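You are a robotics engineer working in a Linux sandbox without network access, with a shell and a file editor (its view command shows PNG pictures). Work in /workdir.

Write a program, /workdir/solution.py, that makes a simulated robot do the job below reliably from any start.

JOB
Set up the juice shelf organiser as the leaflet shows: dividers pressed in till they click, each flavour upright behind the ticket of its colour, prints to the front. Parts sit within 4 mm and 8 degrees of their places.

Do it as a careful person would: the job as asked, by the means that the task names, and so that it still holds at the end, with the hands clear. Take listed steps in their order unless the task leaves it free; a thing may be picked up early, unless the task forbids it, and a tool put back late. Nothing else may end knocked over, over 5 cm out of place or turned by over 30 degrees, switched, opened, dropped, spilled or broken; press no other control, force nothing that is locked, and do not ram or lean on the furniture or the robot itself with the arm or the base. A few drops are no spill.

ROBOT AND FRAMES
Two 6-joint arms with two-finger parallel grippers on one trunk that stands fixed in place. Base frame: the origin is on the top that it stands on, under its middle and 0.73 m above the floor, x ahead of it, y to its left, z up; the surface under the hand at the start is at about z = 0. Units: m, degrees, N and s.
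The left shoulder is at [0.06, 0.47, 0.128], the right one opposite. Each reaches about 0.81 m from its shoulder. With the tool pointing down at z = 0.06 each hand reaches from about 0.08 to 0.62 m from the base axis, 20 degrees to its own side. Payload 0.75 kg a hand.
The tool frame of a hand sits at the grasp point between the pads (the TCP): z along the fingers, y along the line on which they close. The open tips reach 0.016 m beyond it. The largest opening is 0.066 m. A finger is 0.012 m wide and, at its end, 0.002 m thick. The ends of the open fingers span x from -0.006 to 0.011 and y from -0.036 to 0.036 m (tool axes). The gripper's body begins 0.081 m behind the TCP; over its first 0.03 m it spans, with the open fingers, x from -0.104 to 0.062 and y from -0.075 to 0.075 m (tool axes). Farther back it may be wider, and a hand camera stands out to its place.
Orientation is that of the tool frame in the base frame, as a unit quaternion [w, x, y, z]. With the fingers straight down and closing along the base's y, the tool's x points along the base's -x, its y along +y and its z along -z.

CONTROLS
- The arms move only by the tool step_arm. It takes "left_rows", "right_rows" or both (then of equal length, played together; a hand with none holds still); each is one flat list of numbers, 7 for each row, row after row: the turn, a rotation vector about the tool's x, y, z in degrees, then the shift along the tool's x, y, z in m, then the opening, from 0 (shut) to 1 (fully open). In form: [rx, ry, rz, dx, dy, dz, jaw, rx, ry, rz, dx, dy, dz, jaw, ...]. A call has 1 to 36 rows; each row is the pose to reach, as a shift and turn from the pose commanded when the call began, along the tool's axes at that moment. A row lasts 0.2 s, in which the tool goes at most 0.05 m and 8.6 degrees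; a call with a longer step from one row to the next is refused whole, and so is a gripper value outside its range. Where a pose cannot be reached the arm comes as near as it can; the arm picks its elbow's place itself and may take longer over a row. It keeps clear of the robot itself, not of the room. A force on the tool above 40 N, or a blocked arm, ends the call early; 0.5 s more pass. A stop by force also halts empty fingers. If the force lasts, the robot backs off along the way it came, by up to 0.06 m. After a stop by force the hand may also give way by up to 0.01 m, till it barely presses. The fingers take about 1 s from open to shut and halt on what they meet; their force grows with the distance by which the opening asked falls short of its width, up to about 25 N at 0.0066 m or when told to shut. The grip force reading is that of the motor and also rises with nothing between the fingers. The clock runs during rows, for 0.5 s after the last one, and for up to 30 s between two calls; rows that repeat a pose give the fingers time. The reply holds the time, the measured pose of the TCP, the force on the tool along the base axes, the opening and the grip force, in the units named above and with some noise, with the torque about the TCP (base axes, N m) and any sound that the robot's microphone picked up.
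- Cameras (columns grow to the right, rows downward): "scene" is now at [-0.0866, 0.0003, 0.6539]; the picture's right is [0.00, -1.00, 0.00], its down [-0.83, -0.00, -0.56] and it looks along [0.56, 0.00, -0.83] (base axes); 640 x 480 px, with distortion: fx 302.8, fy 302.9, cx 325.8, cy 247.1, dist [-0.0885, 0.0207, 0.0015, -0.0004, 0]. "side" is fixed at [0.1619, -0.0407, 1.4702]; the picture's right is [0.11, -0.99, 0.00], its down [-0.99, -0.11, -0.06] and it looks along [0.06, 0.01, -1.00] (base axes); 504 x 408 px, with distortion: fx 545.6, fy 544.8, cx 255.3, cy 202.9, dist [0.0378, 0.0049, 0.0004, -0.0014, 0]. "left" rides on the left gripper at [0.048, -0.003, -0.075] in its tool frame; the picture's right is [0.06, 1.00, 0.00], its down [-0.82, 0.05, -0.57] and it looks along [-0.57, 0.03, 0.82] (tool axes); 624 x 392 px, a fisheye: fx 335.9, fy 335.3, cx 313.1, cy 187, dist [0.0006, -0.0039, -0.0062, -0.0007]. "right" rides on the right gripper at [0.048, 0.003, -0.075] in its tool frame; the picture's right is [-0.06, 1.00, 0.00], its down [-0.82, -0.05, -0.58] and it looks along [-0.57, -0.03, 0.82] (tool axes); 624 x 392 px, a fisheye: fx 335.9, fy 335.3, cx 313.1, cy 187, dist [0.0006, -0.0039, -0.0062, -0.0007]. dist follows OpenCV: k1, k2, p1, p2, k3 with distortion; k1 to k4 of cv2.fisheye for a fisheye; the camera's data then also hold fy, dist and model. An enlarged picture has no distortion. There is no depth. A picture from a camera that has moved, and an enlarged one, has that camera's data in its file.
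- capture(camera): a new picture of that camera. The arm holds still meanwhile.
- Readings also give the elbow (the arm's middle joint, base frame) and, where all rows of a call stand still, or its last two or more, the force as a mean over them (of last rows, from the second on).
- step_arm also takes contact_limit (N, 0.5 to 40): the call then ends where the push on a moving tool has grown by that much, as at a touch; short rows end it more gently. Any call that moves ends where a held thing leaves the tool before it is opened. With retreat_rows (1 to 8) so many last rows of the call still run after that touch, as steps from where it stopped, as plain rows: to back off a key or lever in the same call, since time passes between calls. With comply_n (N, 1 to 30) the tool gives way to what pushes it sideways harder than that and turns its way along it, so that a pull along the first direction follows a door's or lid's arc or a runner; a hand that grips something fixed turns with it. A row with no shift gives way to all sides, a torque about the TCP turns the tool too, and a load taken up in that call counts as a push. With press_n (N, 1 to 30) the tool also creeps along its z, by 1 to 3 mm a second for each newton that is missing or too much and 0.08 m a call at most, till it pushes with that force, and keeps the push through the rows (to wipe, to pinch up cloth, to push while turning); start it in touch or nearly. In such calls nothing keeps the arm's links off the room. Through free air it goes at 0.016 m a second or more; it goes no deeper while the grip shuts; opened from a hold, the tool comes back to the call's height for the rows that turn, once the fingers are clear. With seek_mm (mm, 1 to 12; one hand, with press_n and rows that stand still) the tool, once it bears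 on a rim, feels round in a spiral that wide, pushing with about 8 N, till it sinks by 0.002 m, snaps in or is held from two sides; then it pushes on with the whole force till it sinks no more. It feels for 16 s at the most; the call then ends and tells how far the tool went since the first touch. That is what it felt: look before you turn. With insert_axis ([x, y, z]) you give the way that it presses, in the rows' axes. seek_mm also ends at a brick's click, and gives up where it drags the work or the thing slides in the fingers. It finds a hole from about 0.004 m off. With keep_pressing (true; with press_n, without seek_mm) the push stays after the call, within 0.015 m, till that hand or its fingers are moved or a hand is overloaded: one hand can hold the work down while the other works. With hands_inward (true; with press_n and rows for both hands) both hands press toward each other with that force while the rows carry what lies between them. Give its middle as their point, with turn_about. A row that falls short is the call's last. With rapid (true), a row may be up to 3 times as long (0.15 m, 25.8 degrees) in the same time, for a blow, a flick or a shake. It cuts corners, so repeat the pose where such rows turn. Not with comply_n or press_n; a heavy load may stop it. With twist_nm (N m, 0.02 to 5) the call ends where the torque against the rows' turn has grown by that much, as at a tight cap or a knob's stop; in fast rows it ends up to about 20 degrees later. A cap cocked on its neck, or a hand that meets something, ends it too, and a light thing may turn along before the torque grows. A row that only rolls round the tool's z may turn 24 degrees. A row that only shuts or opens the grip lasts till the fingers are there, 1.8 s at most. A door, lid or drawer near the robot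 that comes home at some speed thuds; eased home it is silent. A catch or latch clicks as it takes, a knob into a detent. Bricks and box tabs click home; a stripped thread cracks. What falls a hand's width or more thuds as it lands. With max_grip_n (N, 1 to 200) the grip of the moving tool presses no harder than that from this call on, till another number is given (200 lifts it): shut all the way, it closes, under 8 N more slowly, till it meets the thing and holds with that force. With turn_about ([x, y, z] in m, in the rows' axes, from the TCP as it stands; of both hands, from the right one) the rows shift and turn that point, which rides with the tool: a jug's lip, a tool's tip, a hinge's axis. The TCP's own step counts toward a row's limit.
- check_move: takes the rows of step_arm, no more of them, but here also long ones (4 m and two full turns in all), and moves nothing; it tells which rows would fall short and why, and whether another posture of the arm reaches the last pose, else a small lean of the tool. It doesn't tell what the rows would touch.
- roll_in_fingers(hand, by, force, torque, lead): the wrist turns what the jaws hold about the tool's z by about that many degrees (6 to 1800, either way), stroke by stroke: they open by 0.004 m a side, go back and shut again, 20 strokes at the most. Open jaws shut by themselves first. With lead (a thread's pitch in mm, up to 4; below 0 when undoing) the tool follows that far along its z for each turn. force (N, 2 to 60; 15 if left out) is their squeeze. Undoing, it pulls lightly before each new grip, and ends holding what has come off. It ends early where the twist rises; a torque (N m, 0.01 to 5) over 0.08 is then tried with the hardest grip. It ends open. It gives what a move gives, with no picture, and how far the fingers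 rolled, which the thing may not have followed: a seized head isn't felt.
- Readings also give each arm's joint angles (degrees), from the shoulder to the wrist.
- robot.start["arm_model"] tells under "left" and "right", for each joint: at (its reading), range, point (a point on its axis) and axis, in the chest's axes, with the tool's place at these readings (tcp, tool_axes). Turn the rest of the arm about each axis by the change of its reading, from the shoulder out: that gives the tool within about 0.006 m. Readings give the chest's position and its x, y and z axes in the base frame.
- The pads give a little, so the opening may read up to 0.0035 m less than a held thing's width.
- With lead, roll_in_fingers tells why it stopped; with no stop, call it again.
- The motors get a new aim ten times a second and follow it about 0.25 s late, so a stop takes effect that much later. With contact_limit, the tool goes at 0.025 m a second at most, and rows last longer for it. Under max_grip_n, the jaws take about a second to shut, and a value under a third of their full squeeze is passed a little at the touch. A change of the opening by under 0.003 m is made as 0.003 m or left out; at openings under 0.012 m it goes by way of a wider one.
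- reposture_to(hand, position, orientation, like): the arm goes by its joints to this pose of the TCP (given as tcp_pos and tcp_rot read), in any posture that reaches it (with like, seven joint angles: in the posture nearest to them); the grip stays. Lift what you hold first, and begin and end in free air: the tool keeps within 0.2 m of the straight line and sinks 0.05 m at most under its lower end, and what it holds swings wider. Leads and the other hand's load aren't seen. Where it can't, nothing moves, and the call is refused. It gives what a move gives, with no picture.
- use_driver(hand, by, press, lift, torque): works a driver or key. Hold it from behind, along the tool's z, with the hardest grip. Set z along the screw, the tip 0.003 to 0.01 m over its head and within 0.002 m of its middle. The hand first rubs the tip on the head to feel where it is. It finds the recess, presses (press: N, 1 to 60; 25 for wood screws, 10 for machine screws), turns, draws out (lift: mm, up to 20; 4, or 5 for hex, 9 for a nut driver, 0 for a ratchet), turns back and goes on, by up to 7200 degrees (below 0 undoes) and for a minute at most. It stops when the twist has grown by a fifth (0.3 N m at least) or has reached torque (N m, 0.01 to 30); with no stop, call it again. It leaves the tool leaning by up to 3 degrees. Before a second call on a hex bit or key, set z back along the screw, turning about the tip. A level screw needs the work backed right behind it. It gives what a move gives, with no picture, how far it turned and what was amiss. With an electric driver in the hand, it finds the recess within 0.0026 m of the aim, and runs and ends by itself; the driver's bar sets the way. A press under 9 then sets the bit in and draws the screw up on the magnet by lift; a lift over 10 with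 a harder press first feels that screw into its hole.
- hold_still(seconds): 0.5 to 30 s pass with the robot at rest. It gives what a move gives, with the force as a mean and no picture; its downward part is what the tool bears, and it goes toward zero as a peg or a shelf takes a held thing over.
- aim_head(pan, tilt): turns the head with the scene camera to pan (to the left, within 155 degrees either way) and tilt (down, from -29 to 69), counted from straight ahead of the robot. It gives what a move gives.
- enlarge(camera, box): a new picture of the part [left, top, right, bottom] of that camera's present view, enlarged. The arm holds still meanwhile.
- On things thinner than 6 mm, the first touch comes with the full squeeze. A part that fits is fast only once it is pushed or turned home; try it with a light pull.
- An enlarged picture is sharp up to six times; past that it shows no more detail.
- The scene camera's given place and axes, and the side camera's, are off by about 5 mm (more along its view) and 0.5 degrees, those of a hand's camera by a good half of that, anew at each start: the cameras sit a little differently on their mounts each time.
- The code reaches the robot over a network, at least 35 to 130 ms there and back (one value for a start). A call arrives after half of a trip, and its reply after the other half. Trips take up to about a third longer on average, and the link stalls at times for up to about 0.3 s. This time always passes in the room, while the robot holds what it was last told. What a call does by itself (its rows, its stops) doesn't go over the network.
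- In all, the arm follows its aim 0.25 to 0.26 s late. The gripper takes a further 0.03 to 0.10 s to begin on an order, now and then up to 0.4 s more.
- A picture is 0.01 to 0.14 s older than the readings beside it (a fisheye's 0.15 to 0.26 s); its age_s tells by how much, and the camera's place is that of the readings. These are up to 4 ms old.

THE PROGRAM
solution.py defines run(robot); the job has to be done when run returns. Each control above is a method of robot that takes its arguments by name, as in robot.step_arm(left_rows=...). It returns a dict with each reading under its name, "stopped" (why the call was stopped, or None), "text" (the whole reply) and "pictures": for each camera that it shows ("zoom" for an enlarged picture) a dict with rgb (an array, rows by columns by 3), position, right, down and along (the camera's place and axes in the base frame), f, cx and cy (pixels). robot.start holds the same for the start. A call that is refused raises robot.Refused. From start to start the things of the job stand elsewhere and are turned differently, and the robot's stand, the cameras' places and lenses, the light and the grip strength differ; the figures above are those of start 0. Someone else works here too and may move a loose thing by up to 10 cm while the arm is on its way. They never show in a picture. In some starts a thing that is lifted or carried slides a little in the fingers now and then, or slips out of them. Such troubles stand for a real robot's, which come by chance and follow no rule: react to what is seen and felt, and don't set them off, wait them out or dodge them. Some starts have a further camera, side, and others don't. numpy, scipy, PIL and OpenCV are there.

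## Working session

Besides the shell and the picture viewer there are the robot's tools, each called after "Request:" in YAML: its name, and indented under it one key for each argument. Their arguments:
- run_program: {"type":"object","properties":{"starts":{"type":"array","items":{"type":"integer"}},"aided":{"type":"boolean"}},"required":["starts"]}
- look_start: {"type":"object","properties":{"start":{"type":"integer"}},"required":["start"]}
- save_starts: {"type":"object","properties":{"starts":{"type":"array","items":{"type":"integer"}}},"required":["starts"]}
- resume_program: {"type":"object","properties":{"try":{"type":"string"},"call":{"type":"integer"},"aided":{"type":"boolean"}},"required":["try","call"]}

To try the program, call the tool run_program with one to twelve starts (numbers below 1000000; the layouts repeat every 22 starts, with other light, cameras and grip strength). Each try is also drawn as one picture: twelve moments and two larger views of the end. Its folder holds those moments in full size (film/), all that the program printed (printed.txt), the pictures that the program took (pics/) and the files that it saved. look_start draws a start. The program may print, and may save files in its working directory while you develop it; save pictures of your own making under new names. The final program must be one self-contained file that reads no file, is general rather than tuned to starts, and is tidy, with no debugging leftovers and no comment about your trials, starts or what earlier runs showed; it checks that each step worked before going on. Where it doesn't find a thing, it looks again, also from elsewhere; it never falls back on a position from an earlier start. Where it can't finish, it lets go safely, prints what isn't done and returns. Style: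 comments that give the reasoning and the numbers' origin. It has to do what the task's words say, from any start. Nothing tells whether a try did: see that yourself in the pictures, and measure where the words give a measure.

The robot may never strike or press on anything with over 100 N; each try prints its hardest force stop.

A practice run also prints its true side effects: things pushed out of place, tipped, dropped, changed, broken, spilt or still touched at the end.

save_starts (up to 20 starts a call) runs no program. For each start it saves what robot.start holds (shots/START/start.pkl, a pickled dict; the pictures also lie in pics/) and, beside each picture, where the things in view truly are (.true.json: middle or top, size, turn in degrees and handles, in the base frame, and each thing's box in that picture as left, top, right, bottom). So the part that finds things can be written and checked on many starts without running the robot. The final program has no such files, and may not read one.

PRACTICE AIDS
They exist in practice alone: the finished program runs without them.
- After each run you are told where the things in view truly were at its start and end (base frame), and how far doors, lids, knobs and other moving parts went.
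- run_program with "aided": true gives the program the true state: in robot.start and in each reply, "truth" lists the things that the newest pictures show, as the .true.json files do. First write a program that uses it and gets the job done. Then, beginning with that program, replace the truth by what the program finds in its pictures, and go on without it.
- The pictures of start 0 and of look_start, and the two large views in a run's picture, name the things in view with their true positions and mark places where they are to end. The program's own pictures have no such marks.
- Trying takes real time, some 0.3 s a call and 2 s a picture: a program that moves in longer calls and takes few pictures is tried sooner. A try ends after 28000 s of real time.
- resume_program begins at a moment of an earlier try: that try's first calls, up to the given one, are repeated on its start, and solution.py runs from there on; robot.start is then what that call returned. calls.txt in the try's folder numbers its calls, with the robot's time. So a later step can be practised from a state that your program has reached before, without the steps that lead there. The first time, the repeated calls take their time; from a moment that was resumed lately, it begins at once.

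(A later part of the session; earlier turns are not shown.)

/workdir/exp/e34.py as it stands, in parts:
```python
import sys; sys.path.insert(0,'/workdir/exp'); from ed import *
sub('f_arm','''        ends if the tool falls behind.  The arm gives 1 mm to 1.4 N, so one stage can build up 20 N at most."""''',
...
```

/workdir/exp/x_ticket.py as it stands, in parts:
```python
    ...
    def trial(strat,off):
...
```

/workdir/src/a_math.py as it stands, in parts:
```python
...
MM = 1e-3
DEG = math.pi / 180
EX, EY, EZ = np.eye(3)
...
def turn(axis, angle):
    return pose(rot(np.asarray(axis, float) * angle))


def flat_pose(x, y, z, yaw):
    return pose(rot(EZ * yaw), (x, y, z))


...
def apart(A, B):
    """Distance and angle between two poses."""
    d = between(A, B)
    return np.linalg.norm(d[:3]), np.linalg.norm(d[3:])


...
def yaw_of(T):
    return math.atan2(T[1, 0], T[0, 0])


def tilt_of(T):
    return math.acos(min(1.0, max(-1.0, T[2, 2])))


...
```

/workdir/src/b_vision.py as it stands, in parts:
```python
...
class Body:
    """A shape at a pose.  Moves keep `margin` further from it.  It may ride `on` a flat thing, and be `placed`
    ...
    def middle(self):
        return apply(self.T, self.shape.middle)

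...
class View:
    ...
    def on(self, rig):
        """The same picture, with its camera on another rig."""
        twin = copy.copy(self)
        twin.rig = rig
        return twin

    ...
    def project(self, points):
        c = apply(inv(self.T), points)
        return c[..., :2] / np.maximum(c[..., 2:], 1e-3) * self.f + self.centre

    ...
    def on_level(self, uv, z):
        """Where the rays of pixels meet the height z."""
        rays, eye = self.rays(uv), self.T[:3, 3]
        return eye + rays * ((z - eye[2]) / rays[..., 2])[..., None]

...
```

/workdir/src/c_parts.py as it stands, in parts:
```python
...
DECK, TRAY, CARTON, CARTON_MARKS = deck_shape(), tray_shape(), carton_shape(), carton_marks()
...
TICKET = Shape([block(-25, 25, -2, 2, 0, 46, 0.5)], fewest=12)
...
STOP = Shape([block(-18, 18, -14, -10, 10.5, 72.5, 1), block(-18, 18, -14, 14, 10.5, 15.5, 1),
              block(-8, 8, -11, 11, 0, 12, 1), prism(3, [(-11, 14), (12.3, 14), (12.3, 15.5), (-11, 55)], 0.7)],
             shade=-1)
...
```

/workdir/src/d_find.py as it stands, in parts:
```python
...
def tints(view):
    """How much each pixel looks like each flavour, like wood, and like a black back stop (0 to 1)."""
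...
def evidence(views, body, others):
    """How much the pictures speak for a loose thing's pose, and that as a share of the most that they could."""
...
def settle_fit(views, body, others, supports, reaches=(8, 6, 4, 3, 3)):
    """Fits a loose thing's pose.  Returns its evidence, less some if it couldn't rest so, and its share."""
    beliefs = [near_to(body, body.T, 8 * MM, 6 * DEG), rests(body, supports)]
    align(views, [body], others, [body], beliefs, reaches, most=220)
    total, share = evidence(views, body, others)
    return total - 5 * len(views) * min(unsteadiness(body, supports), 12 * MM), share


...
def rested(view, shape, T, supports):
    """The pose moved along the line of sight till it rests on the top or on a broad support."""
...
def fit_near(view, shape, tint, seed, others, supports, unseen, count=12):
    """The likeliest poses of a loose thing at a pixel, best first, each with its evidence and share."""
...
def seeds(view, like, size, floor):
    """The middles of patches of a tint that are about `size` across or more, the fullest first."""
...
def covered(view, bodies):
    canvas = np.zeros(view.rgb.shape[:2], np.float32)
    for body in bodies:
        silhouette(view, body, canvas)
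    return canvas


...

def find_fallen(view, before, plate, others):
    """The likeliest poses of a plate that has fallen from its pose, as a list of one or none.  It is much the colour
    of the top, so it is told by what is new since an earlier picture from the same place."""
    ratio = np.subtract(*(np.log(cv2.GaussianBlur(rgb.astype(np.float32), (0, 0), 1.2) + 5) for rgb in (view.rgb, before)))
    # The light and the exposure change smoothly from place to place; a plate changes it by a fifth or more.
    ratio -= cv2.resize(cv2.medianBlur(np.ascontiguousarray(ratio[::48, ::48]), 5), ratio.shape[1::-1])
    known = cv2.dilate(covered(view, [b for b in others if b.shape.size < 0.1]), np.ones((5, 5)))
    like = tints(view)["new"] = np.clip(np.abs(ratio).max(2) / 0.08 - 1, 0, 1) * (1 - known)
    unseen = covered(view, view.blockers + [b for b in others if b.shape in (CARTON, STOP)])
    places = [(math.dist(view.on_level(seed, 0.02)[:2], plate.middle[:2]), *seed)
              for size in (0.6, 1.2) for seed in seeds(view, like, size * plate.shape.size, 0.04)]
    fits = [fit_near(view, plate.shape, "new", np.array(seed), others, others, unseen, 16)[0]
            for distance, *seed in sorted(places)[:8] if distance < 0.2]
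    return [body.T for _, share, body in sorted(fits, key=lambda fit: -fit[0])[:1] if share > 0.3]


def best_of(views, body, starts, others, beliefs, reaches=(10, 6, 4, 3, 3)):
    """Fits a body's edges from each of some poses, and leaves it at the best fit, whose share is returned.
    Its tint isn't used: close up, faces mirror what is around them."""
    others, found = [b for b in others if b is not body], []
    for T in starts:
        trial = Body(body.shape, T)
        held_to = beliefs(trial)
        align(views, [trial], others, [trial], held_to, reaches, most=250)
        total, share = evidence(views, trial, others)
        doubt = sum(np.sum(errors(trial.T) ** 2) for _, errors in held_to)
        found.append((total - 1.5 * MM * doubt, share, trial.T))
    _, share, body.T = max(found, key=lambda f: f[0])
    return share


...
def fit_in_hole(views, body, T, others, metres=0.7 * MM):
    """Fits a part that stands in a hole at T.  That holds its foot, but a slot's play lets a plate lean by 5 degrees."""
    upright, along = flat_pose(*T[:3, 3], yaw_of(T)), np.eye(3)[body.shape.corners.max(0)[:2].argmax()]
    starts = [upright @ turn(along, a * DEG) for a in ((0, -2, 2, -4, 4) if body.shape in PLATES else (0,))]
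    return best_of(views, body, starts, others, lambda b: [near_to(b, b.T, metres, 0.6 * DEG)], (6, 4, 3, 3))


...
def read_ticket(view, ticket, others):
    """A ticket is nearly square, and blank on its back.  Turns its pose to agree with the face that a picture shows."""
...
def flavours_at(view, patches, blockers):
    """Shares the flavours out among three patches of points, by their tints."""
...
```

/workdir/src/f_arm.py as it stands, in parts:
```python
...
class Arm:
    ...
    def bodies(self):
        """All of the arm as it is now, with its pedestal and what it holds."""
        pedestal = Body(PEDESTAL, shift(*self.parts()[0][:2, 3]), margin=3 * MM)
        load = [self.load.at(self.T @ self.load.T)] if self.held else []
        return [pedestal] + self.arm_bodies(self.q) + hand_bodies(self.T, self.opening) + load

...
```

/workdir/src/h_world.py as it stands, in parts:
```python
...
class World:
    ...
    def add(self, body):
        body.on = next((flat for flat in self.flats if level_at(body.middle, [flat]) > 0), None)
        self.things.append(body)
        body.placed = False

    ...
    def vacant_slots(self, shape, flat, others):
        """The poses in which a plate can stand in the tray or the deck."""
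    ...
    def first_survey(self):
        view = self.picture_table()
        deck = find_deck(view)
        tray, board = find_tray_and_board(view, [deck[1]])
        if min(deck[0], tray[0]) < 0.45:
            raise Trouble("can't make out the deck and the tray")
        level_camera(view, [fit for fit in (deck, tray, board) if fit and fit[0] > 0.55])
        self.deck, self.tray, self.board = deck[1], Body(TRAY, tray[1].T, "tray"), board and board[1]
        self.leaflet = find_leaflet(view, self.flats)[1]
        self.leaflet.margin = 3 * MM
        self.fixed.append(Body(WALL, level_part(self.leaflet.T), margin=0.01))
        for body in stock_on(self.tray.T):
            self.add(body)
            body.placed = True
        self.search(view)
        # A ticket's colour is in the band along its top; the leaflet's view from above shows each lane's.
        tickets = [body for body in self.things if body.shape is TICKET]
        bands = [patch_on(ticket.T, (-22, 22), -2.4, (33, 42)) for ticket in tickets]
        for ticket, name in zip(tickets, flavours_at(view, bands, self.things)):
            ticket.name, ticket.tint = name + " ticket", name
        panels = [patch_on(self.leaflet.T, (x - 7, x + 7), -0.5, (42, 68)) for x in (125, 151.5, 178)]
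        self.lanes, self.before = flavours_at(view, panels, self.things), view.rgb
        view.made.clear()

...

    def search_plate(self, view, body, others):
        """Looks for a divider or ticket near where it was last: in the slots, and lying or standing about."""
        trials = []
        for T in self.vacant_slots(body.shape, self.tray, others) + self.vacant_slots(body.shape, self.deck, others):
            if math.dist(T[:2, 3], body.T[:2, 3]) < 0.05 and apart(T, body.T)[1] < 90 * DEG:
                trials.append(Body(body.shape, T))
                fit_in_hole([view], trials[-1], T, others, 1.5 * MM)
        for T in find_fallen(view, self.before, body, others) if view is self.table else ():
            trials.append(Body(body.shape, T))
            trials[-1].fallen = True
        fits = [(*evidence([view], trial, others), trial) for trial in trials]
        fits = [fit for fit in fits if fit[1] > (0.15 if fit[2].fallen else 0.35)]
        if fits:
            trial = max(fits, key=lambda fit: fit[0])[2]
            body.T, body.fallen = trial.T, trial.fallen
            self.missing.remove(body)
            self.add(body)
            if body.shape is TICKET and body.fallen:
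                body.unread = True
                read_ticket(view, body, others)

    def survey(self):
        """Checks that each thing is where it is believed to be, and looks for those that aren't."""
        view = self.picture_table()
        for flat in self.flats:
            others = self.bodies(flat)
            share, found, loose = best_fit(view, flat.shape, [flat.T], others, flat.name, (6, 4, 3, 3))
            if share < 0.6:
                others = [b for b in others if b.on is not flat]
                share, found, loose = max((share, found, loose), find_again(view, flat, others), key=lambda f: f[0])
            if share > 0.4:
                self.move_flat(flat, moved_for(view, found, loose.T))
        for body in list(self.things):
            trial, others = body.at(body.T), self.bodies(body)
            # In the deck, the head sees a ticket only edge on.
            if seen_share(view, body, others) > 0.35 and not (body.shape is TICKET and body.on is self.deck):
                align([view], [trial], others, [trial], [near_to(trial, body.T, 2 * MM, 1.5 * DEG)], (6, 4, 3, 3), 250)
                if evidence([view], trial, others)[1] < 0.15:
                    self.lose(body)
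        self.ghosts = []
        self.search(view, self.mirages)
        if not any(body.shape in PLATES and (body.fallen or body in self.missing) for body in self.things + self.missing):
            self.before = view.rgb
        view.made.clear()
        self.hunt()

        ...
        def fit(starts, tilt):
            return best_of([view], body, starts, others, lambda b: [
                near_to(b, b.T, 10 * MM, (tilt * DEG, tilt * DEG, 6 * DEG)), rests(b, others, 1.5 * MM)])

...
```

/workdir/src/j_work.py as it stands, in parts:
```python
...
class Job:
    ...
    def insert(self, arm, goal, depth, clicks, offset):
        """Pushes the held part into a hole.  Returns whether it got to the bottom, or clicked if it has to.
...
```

```bash
cd /workdir && cat src/c_parts.py | cut -c1-170; cat exp/k4.py exp/drop_data.py
```

```text
# ------------------------------------------------------------------ the things of the job
# Sizes are in millimetres and were measured in enlarged pictures of the parts.  Every part has its origin in the
# middle of its underside, z up and its front towards -y, as it will stand in the deck.

LANES = (-66, 0, 66)
SLOTS = (-99, -33, 33, 99)
FLAVOURS = ("guava", "litchi", "orange")
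HOLDER_SOCKETS = [(85, y, 9.5) for y in (-25, 45, 115)]
RACK_SLOTS = (3, -33, -69, -105)
BAR_SLOTS = (75, 0, -75)


def ring_lines(middle, u, v, sides):
    """A light disc, drawn on the face that looks along u x v."""
    m, u, v = (np.array(a, float) * MM for a in (middle, u, v))
    rim = [math.cos(a) * u + math.sin(a) * v for a in np.linspace(0, 2 * math.pi, sides + 1)]
    return [(m + a, m + b, unit(np.cross(u, v)), unit(a + b), 1) for a, b in zip(rim, rim[1:])]


def deck_shape():
    lines = []
    for x in LANES:
        for side in (-14, 14):
            lines += frame_lines((x + side, 6, 16.2), (2, 0, 0), (0, 66, 0), 1)
        # The holes' dark walls begin under a chamfer of 1.6 mm.
        lines += frame_lines((x, -66, 14.4), (25.3, 0, 0), (0, 2.3, 0), -1)
        lines += frame_lines((x, 36, 14.4), (8.3, 0, 0), (0, 11.3, 0), -1)
    for x in SLOTS:
        lines += frame_lines((x, 0, 14.4), (2.3, 0, 0), (0, 70.3, 0), -1)
    return Shape([block(-112, 112, -80, 80, 0, 16)], lines, sockets=[(x, 36, 5.5) for x in LANES])


def tray_shape(stock=()):
    lines = [line for x, y, _ in HOLDER_SOCKETS for line in frame_lines((x, y, 20.1), (9.9, 0, 0), (0, 12.9, 0), -1)]
    return Shape([block(-130, 130, -150, 150, 0, 8), block(-109, 109, -116, -94, 8, 22),
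                  block(-113.3, 11.3, -12.4, 142.6, 8, 22), block(68, 102, -45, 135, 8, 20), *stock],
                 lines, crisp=True, sockets=HOLDER_SOCKETS)


def carton_shape(squeeze=(1, 1, 1)):
    """The body of a carton with its prints, scaled as a grip squeezes it."""
    lines, (w, d, _) = [], np.multiply(squeeze, (23, 18.5, 0))
    for s in (-1, 1):
        lines += ring_lines((0, d * s, 65), (-19 * squeeze[0] * s, 0, 0), (0, 0, 19), 16)
        lines += frame_lines((w * s, 0, 66), (0, 15 * squeeze[1] * s, 0), (0, 0, 19), 1)
        for a, b, n in (((2 - w, d, 25.5), (w - 2, d, 25.5), EY), ((w, 2 - d, 25.5), (w, d - 2, 25.5), EX)):
            lines.append((np.array(a) * [s, s, 1] * MM, np.array(b) * [s, s, 1] * MM, s * n, EZ, 1))
    return Shape([block(-w, w, -d, d, 0, 120, 1.8)], lines)


def carton_marks():
    """Points on a carton with their normals, and whether each has the flavour's colour (1) or is pale (0)."""
    rows = [(x, y, 120, 0, 0, 1, 1) for x, y in ((0, 0), (-13, 11), (13, -11), (0, 10), (0, -10))]
    for s in (-1, 1):
        wide = [(x, z, 1) for x in (-17, 0, 17) for z in (33, 92, 114)] + [(-19, 14, 0), (19, 14, 0), (0, 4, 0)]
        wide += [(16 * math.cos(a), 65 + 16 * math.sin(a), 0) for a in np.radians([0, 135, 180, 225, 270, 315])]
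        rows += [(-s * x, 18.5 * s, z, 0, s, 0, own) for x, z, own in wide]
        narrow = [(y, z, own) for y in (-10, 0, 10) for z, own in ((12, 0), (36, 1), (55, 0), (76, 0), (98, 1))]
        rows += [(23 * s, y, z, s, 0, 0, own) for y, z, own in narrow]
    return np.array(rows, float) * [MM, MM, MM, 1, 1, 1, 1]


def finger_shape(side):
    """One finger of a shut hand, in the tool's frame: the wedge of the last 50 mm, the loop and the carriage."""
    def piece(*levels):
        return Solid(np.array([(x, side * y, z) for z, xs, ys in levels for x in xs for y in ys]) * MM)

    wedge = ((16, (-1.4, 8.5), (-0.1, 1.4)), (-34, (-20.6, 18.5), (5.1, 23.8)))
    shape = Shape([piece(*wedge), piece(wedge[1], (-50, (-27, 28), (6.5, 27.5)), (-62, (-26, 28), (7, 27.5))),
                   piece((-62, (-20, 20), (7, 27)), (-82, (-20, 20), (7, 27)))])
    # Only the wedge's straight edges are exact enough to measure by.
    shape.samples = shape.samples[(shape.samples[:, 16] == 0) & (shape.samples[:, 2] > -33 * MM)]
    return shape


def plate_across_y(half_thickness, outline):
    return Solid(np.array([(x, y, z) for x, z in outline for y in (-half_thickness, half_thickness)]) * MM)


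DECK, TRAY, CARTON, CARTON_MARKS = deck_shape(), tray_shape(), carton_shape(), carton_marks()
BOARD = Shape([block(-130, 130, -150, 150, 0, 8)], crisp=True)
WOOD_PATCH = Shape(BOARD.solids, shade=1)
DIVIDER = Shape([prism(2, [(-69.5, 0.5), (69.5, 0.5), (69.5, 35.8), (53.8, 51.5), (-53.8, 51.5), (-69.5, 35.8)], 0.5)],
                fewest=12)
TICKET = Shape([block(-25, 25, -2, 2, 0, 46, 0.5)], fewest=12)
# Points on a ticket's front, and how much of its colour each has: none in the price's panel, half among the name's letters.
TICKET_PRINT = np.array([(x * MM, -2 * MM, z * MM, rich) for x in range(-18, 19, 3)
                         for z, rich in ((4, 1), (7, 1), (10, 1), (16, 0), (21, 0), (26, 0), (30.5, 1), (36, 0.5), (39, 0.5))])
PLATES = (DIVIDER, TICKET)
STOCKED = tray_shape([Solid(part.solids[0].core + np.array([x, y, 8]) * MM, 0.5 * MM)
                      for part, xs, y in ((DIVIDER, RACK_SLOTS, 65), (TICKET, BAR_SLOTS, -105)) for x in xs])
STOP = Shape([block(-18, 18, -14, -10, 10.5, 72.5, 1), block(-18, 18, -14, 14, 10.5, 15.5, 1),
              block(-8, 8, -11, 11, 0, 12, 1), prism(3, [(-11, 14), (12.3, 14), (12.3, 15.5), (-11, 55)], 0.7)],
             shade=-1)
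# An A3 sheet; its dark rectangle is the view from above, with the lanes' colours in it.
LEAFLET = Shape([block(-210, 210, 0, 3, 0, 297)], frame_lines((150.5, 0, 65), (45.5, 0, 0), (0, 0, 32.5), -1) +
                [line for x in (-150, 50) for line in frame_lines((x, 0, 74), (50.3, 0, 0), (0, 0, 65.5))] +
                frame_lines((150, 0, 74), (50.3, 0, 0), (0, 0, 65.5))[::2])
LEAFLET_LEAN = 30 * DEG
FINGERS = {side: finger_shape(side) for side in (-1, 1)}
# The rail, the body, the hand camera on its stalk, and the housing opposite on its bracket.
PALM = Shape([block(-28, 22, -75, 75, -106, -80), block(-40, 30, -23, 23, -140, -86),
              plate_across_y(9, [(40, -85), (51, -74), (62, -85), (51, -96), (22, -93), (22, -85)]),
              plate_across_y(23, [(-76, -143), (-61, -118), (-101, -95), (-118, -123)]),
              block(-72, -38, -15, 15, -138, -113)])


def column(radius, z0, z1):
    """An upright eight-sided block, in millimetres."""
    angles = np.radians(22.5 + 45 * np.arange(8))
    return Solid(np.array([(1.083 * radius * math.cos(a), 1.083 * radius * math.sin(a), z)
                           for a in angles for z in (z0, z1)]) * MM)


# The rest of the robot, a little larger than it looks in the scene camera.
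WRIST = Shape([column(38, -228, -140)])
FOREARM = Shape([block(-32, 32, -36, 36, -28, 275)])
UPPER_ARM = Shape([block(-28, 28, -38, 38, -25, 325), block(-28, 92, -38, 38, 268, 332)])
PEDESTAL = Shape([column(103, 0, 12), column(72, 0, 84), column(54, 84, 158), block(-200, -60, -58, 58, 0, 76)])
POST_FOOT, POST = Shape([column(53, 0, 45)]), Shape([column(22, 0, 600)])
WALL = Shape([block(-1000, 1000, 185, 300, 0, 900)])  # from the leaflet's foot
from dev import *
ims=[]
for s in map(int,sys.argv[1:]):
    ref,_=undump(f'runs/030_start{s}/dbg/ref.pkl',None); found=[]
    for k in (1,3,7,8,9):
        v,B,b,tr=undump(f'runs/030_start{s}/dbg/drop{k}.pkl',None)
        W=World.__new__(World); W.deck,W.tray,W.board,W.leaflet=B[:4]; W.things=B[4:]+found; W.missing=[b]; W.table=v; W.before=ref.rgb
        t0=time.time(); W.search_plate(v,b,W.bodies())
        d=[t for t in tr if t['name']=='lane deck'][0]; X=flat_pose(*d['centre'][:2],0,d['yaw']*DEG)@inv(W.deck.T)
        if W.missing: print(s,k,'NOT FOUND'); continue
        found.append(b); c=apply(X,b.middle); t=min((t for t in tr if b.name.split()[0] in t['name']),key=lambda t:np.linalg.norm(c-t['centre']))
        print(s,k,b.name,'err',((c-t['centre'])/MM).round(),'tilt %.0f/%s'%(tilt_of(b.T)/DEG,t['tilt']),'yaw %.0f/%s'%(yaw_of(X@b.T)/DEG,t['yaw']),'fallen',b.fallen,'unread',b.unread,'edge %.2f'%evidence([v],Body(b.shape,b.T),W.bodies(b))[1],'%.0fs'%(time.time()-t0),flush=True)
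        dump((W.bodies(),b),f'exp/fallen{s}_{k}.pkl')
    cv2.imwrite(f'v/f{s}.jpg',cv2.resize(overlay(v,found,W.bodies())[380:1000,250:1350],None,fx=.62,fy=.62))
def _work(J, mishaps):
    W=J.world; rng=np.random.default_rng(int(W.tray.T[0,3]*1e5))
    while not J.planner.is_handy(W.deck.T): J.bring_deck()
    dump((W.picture_table(), W.bodies()), 'dbg/ref.pkl')
    fs=list(rng.permutation([0.0,0.25,0.5,0.8,1.0]))
    for k,seat in enumerate(J.seats[:10]):
        try:
            if seat.shape is STOP: continue
            if seat.shape is DIVIDER and k in (0,2): J.fill(seat); continue
            parts=[b for b in W.things if seat.suits(b) and b.on is W.tray]
            plan=lambda bodies,**o: J.planner.best(bodies,[(0,T) for T in seat.aims(W.deck)],True,**o)
            move=J.take(plan(parts), lambda arm,body: plan([body],arms=[arm])); arm=move.arm
            over=shift(z=.05)@move.goal@arm.grip.tool; f=fs.pop()
            T=nudge(arm.T,between(arm.T,over)*f)
            for up in (0.005,.03,.06):
                try: W.travel(arm,shift(z=up)@T); break
                except Trouble: pass
            body=arm.held; body.T=arm.T@arm.load.T; arm.fingers(0.012); arm.held=None; R.hold_still(seconds=1)
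            W.park(arm); v=W.picture_table(); R.capture(camera='scene')
            tr=[t for t in R.truth if t['name'] in ('lane deck','lane divider') or 'ticket' in t['name']]
            dump((v,W.bodies(),body,tr),f'dbg/drop{k}.pkl'); L('drop',k,f,V(body.middle/MM),[(t['name'][:6],t['centre'],t['tilt']) for t in tr if t['tilt']>8])
        except mishaps as m: L('ERR',k,m); J.recover()
Job.work=_work
```

```bash
cd /workdir && cat > exp/e35.py <<'EOF'
import sys; sys.path.insert(0,'/workdir/exp'); from ed import *
cut('d_find','def find_fallen(','def best_of(','''def small_things(view, bodies):
    return cv2.dilate(covered(view, [b for b in bodies if b.shape.size < 0.1]), np.ones((5, 5)))


def find_fallen(view, before, plate, others):
    """The likeliest pose of a plate that has fallen from its pose, or None.  It is much the colour of the top, so it
    is told by what is new since an earlier picture from the same place.  `before` is that, and its small_things."""
    ratio = np.subtract(*(np.log(cv2.GaussianBlur(rgb.astype(np.float32), (0, 0), 1.2) + 5) for rgb in (view.rgb, before[0])))
    # The light and the exposure change smoothly from place to place; a plate changes it by a fifth or more.
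    ratio -= cv2.resize(cv2.medianBlur(np.ascontiguousarray(ratio[::48, ::48]), 5), ratio.shape[1::-1])
    like = np.clip(np.abs(ratio).max(2) / 0.08 - 1, 0, 1) * (1 - small_things(view, others)) * (1 - 0.6 * before[1])
    tints(view)["new"] = like
    unseen = covered(view, view.blockers + [b for b in others if b.shape in (CARTON, STOP)])
    places = [(math.dist(view.on_level(seed, 0.02)[:2], plate.middle[:2]), *seed)
              for size in (0.6, 1.2) for seed in seeds(view, like, size * plate.shape.size, 0.04)]
    places = [place for place in sorted(places)[:8] if place[0] < 0.2] + [(0, *view.project([*plate.middle[:2], 0.03]))]
    fits = [fit for _, *seed in places for fit in fit_near(view, plate.shape, "new", np.array(seed), others, others, unseen, 16)]
    # It lands within some centimetres, and hardly on its head.
    fits = [(total - 0.5 * max(0, math.dist(body.middle[:2], plate.middle[:2]) - 0.04), body.T)
            for total, share, body in fits if share > 0.3 and (plate.shape is TICKET or tilt_of(body.T) < 140 * DEG)]
    return max(fits, key=lambda fit: fit[0])[1] if fits else None


''')
cut('h_world','    def search_plate(','    def survey(','''    def search_plate(self, view, body, others):
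        """Looks for a divider or ticket near where it was last: in the slots, or else lying or standing about."""
        trials = [Body(body.shape, T) for flat in (self.tray, self.deck) for T in self.vacant_slots(body.shape, flat, others)
                  if math.dist(T[:2, 3], body.T[:2, 3]) < 0.05 and apart(T, body.T)[1] < 90 * DEG]
        share, T = max([(fit_in_hole([view], trial, trial.T, others, 1.5 * MM), trial.T) for trial in trials] + [(0, None)],
                       key=lambda fit: fit[0])
        fallen = find_fallen(view, self.before, body, others) if share < 0.55 and view is self.table else None
        if fallen is not None or share > 0.35:
            body.fallen = fallen is not None
            body.T = fallen if body.fallen else T
            self.missing.remove(body)
            self.add(body)
            if body.shape is TICKET and body.fallen:
                body.unread = True
                read_ticket(view, body, others)

''')
sub('h_world','''        self.lanes, self.before = flavours_at(view, panels, self.things), view.rgb
''','''        self.lanes, self.before = flavours_at(view, panels, self.things), (view.rgb, small_things(view, self.things))
''')
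sub('h_world','''            self.before = view.rgb
''','''            self.before = view.rgb, small_things(view, self.things)
''')
EOF
python3 exp/e35.py
python3 - <<'EOF'
s=open('/workdir/exp/k4.py').read()
s=s.replace("ref,_=undump","ref,B0=undump").replace("W.before=ref.rgb","W.before=(ref.rgb,small_things(ref,B0))")
s=s.replace("t0=time.time(); W.search_plate","t0=time.time(); sl=[round(float(fit_in_hole([v],Body(b.shape,T),T,W.bodies(),1.5*MM)),2) for f in (W.tray,W.deck) for T in W.vacant_slots(b.shape,f,W.bodies()) if math.dist(T[:2,3],b.T[:2,3])<.05 and apart(T,b.T)[1]<90*DEG]; W.search_plate")
s=s.replace("'%.0fs'%(time.time()-t0)","sl,'%.0fs'%(time.time()-t0)")
open('/workdir/exp/k4.py','w').write(s)
EOF
./py exp/k4.py 2 17 16 2>&1 | tail -20
```

```text
2 1 divider err [-4.  1.  4.] tilt 88/93 yaw -144/92.0 fallen True unread False edge 0.47 [] 2s
2 3 divider err [76. 74. 18.] tilt 91/93 yaw 41/92.0 fallen True unread False edge 0.08 [] 3s
2 7 guava ticket err [-0. -1.  0.] tilt 1/0 yaw 164/-16.0 fallen True unread True edge 0.76 [] 4s
2 8 litchi ticket err [-0. -1. -0.] tilt 90/90 yaw 65/-87.0 fallen True unread True edge 0.80 [0.24] 4s
2 9 orange ticket err [ 0.  0. -0.] tilt 2/1 yaw -99/-99.0 fallen False unread False edge 0.77 [0.77] 0s
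17 1 divider err [ 1. -0.  1.] tilt 89/90 yaw -20/-30.0 fallen True unread False edge 0.60 [-0.22] 3s
17 3 divider err [-3.  2. -1.] tilt 0/0 yaw -88/-88.0 fallen False unread False edge 0.78 [0.17, 0.78] 0s
17 7 guava ticket err [-2.  0. -0.] tilt 180/0 yaw -135/-135.0 fallen True unread True edge 0.77 [] 4s
17 8 litchi ticket err [-3. -0.  1.] tilt 72/74 yaw -89/-88.0 fallen True unread False edge 0.61 [] 4s
17 9 orange ticket err [-4. -2.  3.] tilt 94/90 yaw 177/177.0 fallen True unread False edge 0.63 [] 4s
16 1 divider err [ 1. -0.  1.] tilt 89/86 yaw -63/-96.0 fallen True unread False edge 0.47 [] 3s
16 3 divider err [ 0. -1.  1.] tilt 92/90 yaw 167/46.0 fallen True unread False edge 0.61 [-0.4] 4s
16 7 guava ticket err [-1. -0.  1.] tilt 90/90 yaw 10/-170.0 fallen True unread True edge 0.60 [] 4s
16 8 litchi ticket err [ 2.  1. -0.] tilt 2/1 yaw -96/-96.0 fallen False unread False edge 0.78 [0.78] 0s
16 9 orange ticket err [ 1. -0.  1.] tilt 92/90 yaw -113/-113.0 fallen True unread False edge 0.59 [-0.1] 4s
```

View /workdir/v/f2.jpg

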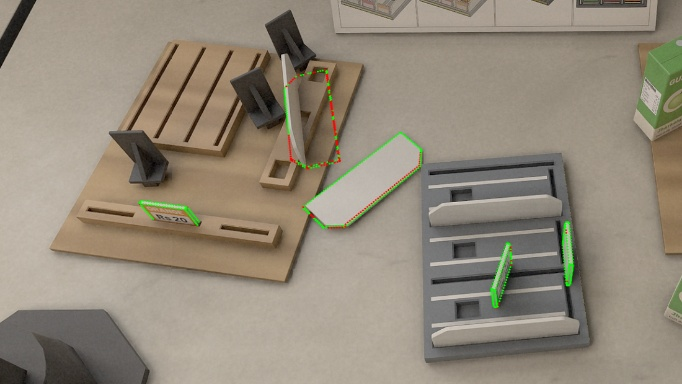

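```bash
cd /workdir && cat > exp/e36.py <<'EOF'
import sys; sys.path.insert(0,'/workdir/exp'); from ed import *
cut('d_find','    places = [place for place in sorted(places)[:8]','def best_of(','''    places = [place for place in sorted(places)[:8] if place[0] < 0.2] + [(0, *view.project([*plate.middle[:2], 0.03]))]
    fits = [fit for _, *seed in places for fit in fit_near(view, plate.shape, "new", np.array(seed), others, others, unseen, 16)]
    # It may have stayed on its foot, which is hard to make out if that is edge on.
    for _, *seed in places:
        T = flat_pose(*view.on_level(np.array(seed), 0.04) - plate.shape.middle, yaw_of(plate.T))
        for angle in (0, -6, 6):
            body = Body(plate.shape, rested(view, plate.shape, T @ turn(EZ, angle * DEG), others), tint="new")
            fits.append((*settle_fit([view], body, others, others, (14, 8, 5, 3, 3)), body))
    # It lands within some centimetres, and hardly on its head.
    fits = [(total - 0.5 * max(0, math.dist(body.middle[:2], plate.middle[:2]) - 0.04), body.T) for total, share, body in fits
            if share > 0.3 and tilt_of(body.T) < 140 * DEG and evidence([view], Body(body.shape, body.T), others)[1] > 0.25]
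    return max(fits, key=lambda fit: fit[0])[1] if fits else None


''')
EOF
python3 exp/e36.py; ./py exp/k4.py 2 17 16 2>&1 | tail -20 | cut -c1-110; sed -n '/^class Body/,/^class Rig/p' src/b_vision.py | head -40; cat src/g_route.py
```

```text
2 1 divider err [-4.  1.  4.] tilt 88/93 yaw -144/92.0 fallen True unread False edge 0.47 [] 2s
2 3 divider err [80. 85. 41.] tilt 1/93 yaw 101/92.0 fallen True unread False edge 0.30 [] 4s
2 7 guava ticket err [-0. -1.  0.] tilt 1/0 yaw 164/-16.0 fallen True unread True edge 0.76 [] 5s
2 8 litchi ticket err [-0. -1. -0.] tilt 90/90 yaw 65/-87.0 fallen True unread True edge 0.80 [0.24] 5s
2 9 orange ticket err [ 0.  0. -0.] tilt 2/1 yaw -99/-99.0 fallen False unread False edge 0.77 [0.77] 0s
17 1 divider err [ 1. -0.  1.] tilt 89/90 yaw -20/-30.0 fallen True unread False edge 0.60 [-0.22] 3s
17 3 divider err [-3.  2. -1.] tilt 0/0 yaw -88/-88.0 fallen False unread False edge 0.78 [0.17, 0.78] 0s
17 7 guava ticket err [-2.  0. -0.] tilt 0/0 yaw 45/-135.0 fallen True unread True edge 0.77 [] 5s
17 8 litchi ticket err [-3. -0.  1.] tilt 72/74 yaw -89/-88.0 fallen True unread False edge 0.61 [] 5s
17 9 orange ticket err [-4. -2.  3.] tilt 94/90 yaw 177/177.0 fallen True unread False edge 0.63 [] 5s
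16 1 divider err [ 1. -0.  1.] tilt 89/86 yaw -63/-96.0 fallen True unread False edge 0.47 [] 4s
16 3 divider err [ 0. -1.  1.] tilt 92/90 yaw 167/46.0 fallen True unread False edge 0.61 [-0.4] 5s
16 7 guava ticket err [-1. -0.  1.] tilt 90/90 yaw 10/-170.0 fallen True unread True edge 0.60 [] 5s
16 8 litchi ticket err [ 2.  1. -0.] tilt 2/1 yaw -96/-96.0 fallen False unread False edge 0.78 [0.78] 0s
16 9 orange ticket err [ 1. -0.  1.] tilt 92/90 yaw -113/-113.0 fallen True unread False edge 0.59 [-0.1] 5s
class Body:
    """A shape at a pose.  Moves keep `margin` further from it.  It may ride `on` a flat thing, and be `placed`
    there so exactly that a camera can be matched to it.  A `doubtful` one has been seen only faintly.
    A plate may have `fallen`, and then a ticket is `unread` till its print has shown which way up it is."""
    on, placed, doubtful, fallen, unread = None, False, False, False, False

    def __init__(self, shape, T, name="", tint=None, margin=0.0):
        self.shape, self.T, self.name, self.tint, self.margin = shape, T, name, tint, margin

    def at(self, T):
        return Body(self.shape, T, self.name, self.tint, self.margin)

    @property
    def middle(self):
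        return apply(self.T, self.shape.middle)

    @property
    def corners(self):
        return apply(self.T, self.shape.corners)


def hidden(points, eye, bodies, owner=None, pieces=None):
    """Which points lie behind a body, seen from the eye.  A point's own convex piece doesn't count;
    lines are drawn on the first piece."""
    out = np.zeros(len(points), bool)
    rays = unit(points - eye)
    for body in bodies:
        to = body.middle - eye
        near = np.flatnonzero(~out & (to @ to - np.maximum(rays @ to, 0) ** 2 < body.shape.size ** 2))
        if not len(near):
            continue
        back = inv(body.T)
        p, e = apply(back, points[near]), apply(back, eye)
        for k, solid in enumerate(body.shape.solids):
            # Pieces are shrunk a little, so that an edge lying on one isn't hidden by it.
            at_p = solid.planes[:, :3] @ p.T + solid.planes[:, 3:] + 0.35 * MM
            rate = (solid.planes[:, :3] @ e + solid.planes[:, 3] + 0.35 * MM)[:, None] - at_p
            t = -at_p / np.where(np.abs(rate) < 1e-12, 1e-12, rate)
            enter = np.where(rate < -1e-12, t, 0).max(0).clip(0)
            hit = enter < np.where(rate >= -1e-12, t, 1).min(0).clip(None, 1)
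# ------------------------------------------------------------------ ways through free air

TALLEST = 0.14  # a carton on the deck, with a little to spare


def hand_pieces(T, opening, load):
    return Pieces(hand_bodies(T, opening) + ([load.at(T @ load.T)] if load else []))


class Space:
    """What one arm has to keep clear of."""

    def __init__(self, arm, bodies):
        self.arm, self.things = arm, Pieces(bodies)
        self.pedestal = Pieces(arm.bodies()[:1])

    def hand_gap(self, T, opening, load=None):
        """The least gap of the hand, and of a load (a body in the tool's frame), from the things and the top."""
        pieces = hand_pieces(T, opening, load)
        return min(pieces.low[:, 2].min(), *(pieces.gaps(other, 0.03)[2].min(initial=0.03)
                                             for other in (self.things, self.pedestal)))

    def arm_gap(self, q):
        upper, fore, wrist = self.arm.arm_bodies(q)
        return min(self.things.gap([upper, fore, wrist]), self.pedestal.gap([wrist]), wrist.corners[:, 2].min())

    def gap(self, q, opening, load=None):
        T, upper = self.arm.tool_at(q), self.arm.arm_bodies(q)[0]
        return min(self.hand_gap(T, opening, load), self.arm_gap(q), hand_pieces(T, opening, load).gap([upper]) + 0.015)

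    def toll(self, path, length, opening, load, ends):
        """What a path costs for passing things by less than 26 mm, and its tightest posture.  It may not come within
        7 mm, which the tool strays by; near an end (place, gap) that has less, it only has to draw away."""
        toll, at, tightest = 0.0, 0.0, (math.inf, None)
        while at < length:
            q = np.array([np.interp(at / length, np.linspace(0, 1, len(path)), column) for column in np.transpose(path)])
            gap, place = self.gap(q, opening, load), self.arm.tool_at(q)[:3, 3]
            if gap < min([7 * MM] + [least + 0.1 * math.dist(place, end) - MM for end, least in ends]):
                return math.inf, q
            step = max(4 * MM, 0.7 * gap)
            toll += 15 * step * (max(0, 0.026 - gap) / 0.02) ** 2
            at, tightest = at + step, min(tightest, (gap, q), key=lambda t: t[0])
        return toll, tightest[1]

    def stopovers(self, q, opening, load):
        """A posture and others above and beside it, each with the height of the lowest point of hand and load.
        Where the arm is too short, the tool leans outward, but not so far that a carton would swing."""
        T = self.arm.tool_at(q)
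        lowest = hand_pieces(T, opening, load).low[:, 2].min()
        inward = unit((self.arm.shoulder - T)[:3, 3] * [1, 1, 0])
        steps = [0 * EZ] + [rot(EZ * angle * DEG) @ inward * distance
                            for distance in (0.025, 0.055, 0.11) for angle in (0, -45, 45, -90, 90, 180)]
        found = [(q, lowest)]
        for height in sorted({max(lowest, z) for z in (0, 0.1, TALLEST + 0.015, TALLEST + 0.04, TALLEST + 0.1)}):
            for step in steps[int(height == lowest):]:
                for lean in (0, 6, 13):
                    there = self.arm.joints(nudge(T, np.r_[step + (height - lowest) * EZ, np.cross(EZ, inward) * lean * DEG]))
                    if there is not None and np.abs(there - q).max() < 70 * DEG:
                        found.append((there, height))
                        break
        return found

    def route(self, start, goal, opening, load=None):
        """Legs of a clear path between two postures, or None.  The cheapest way by the stopovers around both is sought
        over and over, and its legs are tried as they come up."""
        out, back = (self.stopovers(q, opening, load) for q in (start, goal))
        nodes, heights = (np.array(column) for column in zip(*out, *back))
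        tools = np.array([self.arm.tool_at(q) for q in nodes])
        steps, turns = tools[None, :, :3, 3] - tools[:, None, :3, 3], nodes[None] - nodes[:, None]
        lengths = np.linalg.norm(steps, axis=2) + 0.15 * np.abs(turns).max(2) + 1e-6
        # Things may have been moved, but none is taller than a carton, so a long way is safest above that height.
        low = np.clip((TALLEST + 0.04 - np.minimum.outer(heights, heights)) / 0.06, 0, 1)
        costs = 0.06 + lengths + 4 * low * np.linalg.norm(steps[..., :2], axis=2)
        ends = [(tools[k, :3, 3], self.gap(nodes[k], opening, load)) for k in (0, len(out))]
        legs, untried = {}, np.ones_like(costs)
        while len(legs) < 200:
            # The more legs have been tried, the less is hoped of the others.
            before = dijkstra(costs + 0.015 * len(legs) * untried, indices=0, return_predecessors=True)[1]
            way, j = [], len(out)
            while before[j] >= 0:
                way, j = [(before[j], j)] + way, before[j]
            if all(leg in legs for leg in way):
                return [legs[leg] for leg in way] or None
            i, j = next(leg for leg in way if leg not in legs)
            if j != len(out) and self.gap(nodes[j], opening, load) < min(7 * MM, *(gap for _, gap in ends)):
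                costs[:, j] = math.inf
                continue
            straight = (i < len(out)) == (j < len(out)) and self.arm.line(tools[j], tools[i])
            legs[i, j], untried[i, j] = straight or [nodes[j]], 0
            toll, q = self.toll([nodes[i], *legs[i, j]], lengths[i, j], opening, load, ends)
            # Legs that pass the same tight place will fare no better.
            share = np.clip(((q - nodes)[:, None] * turns).sum(2) / ((turns ** 2).sum(2) + 1e-9), 0, 1)
            near = np.linalg.norm(nodes[:, None] + share[..., None] * turns - q, axis=2) < 3 * DEG
            costs += min(0.3, 0.3 * toll) * near * untried
            costs[i, j] += toll
        return None
```

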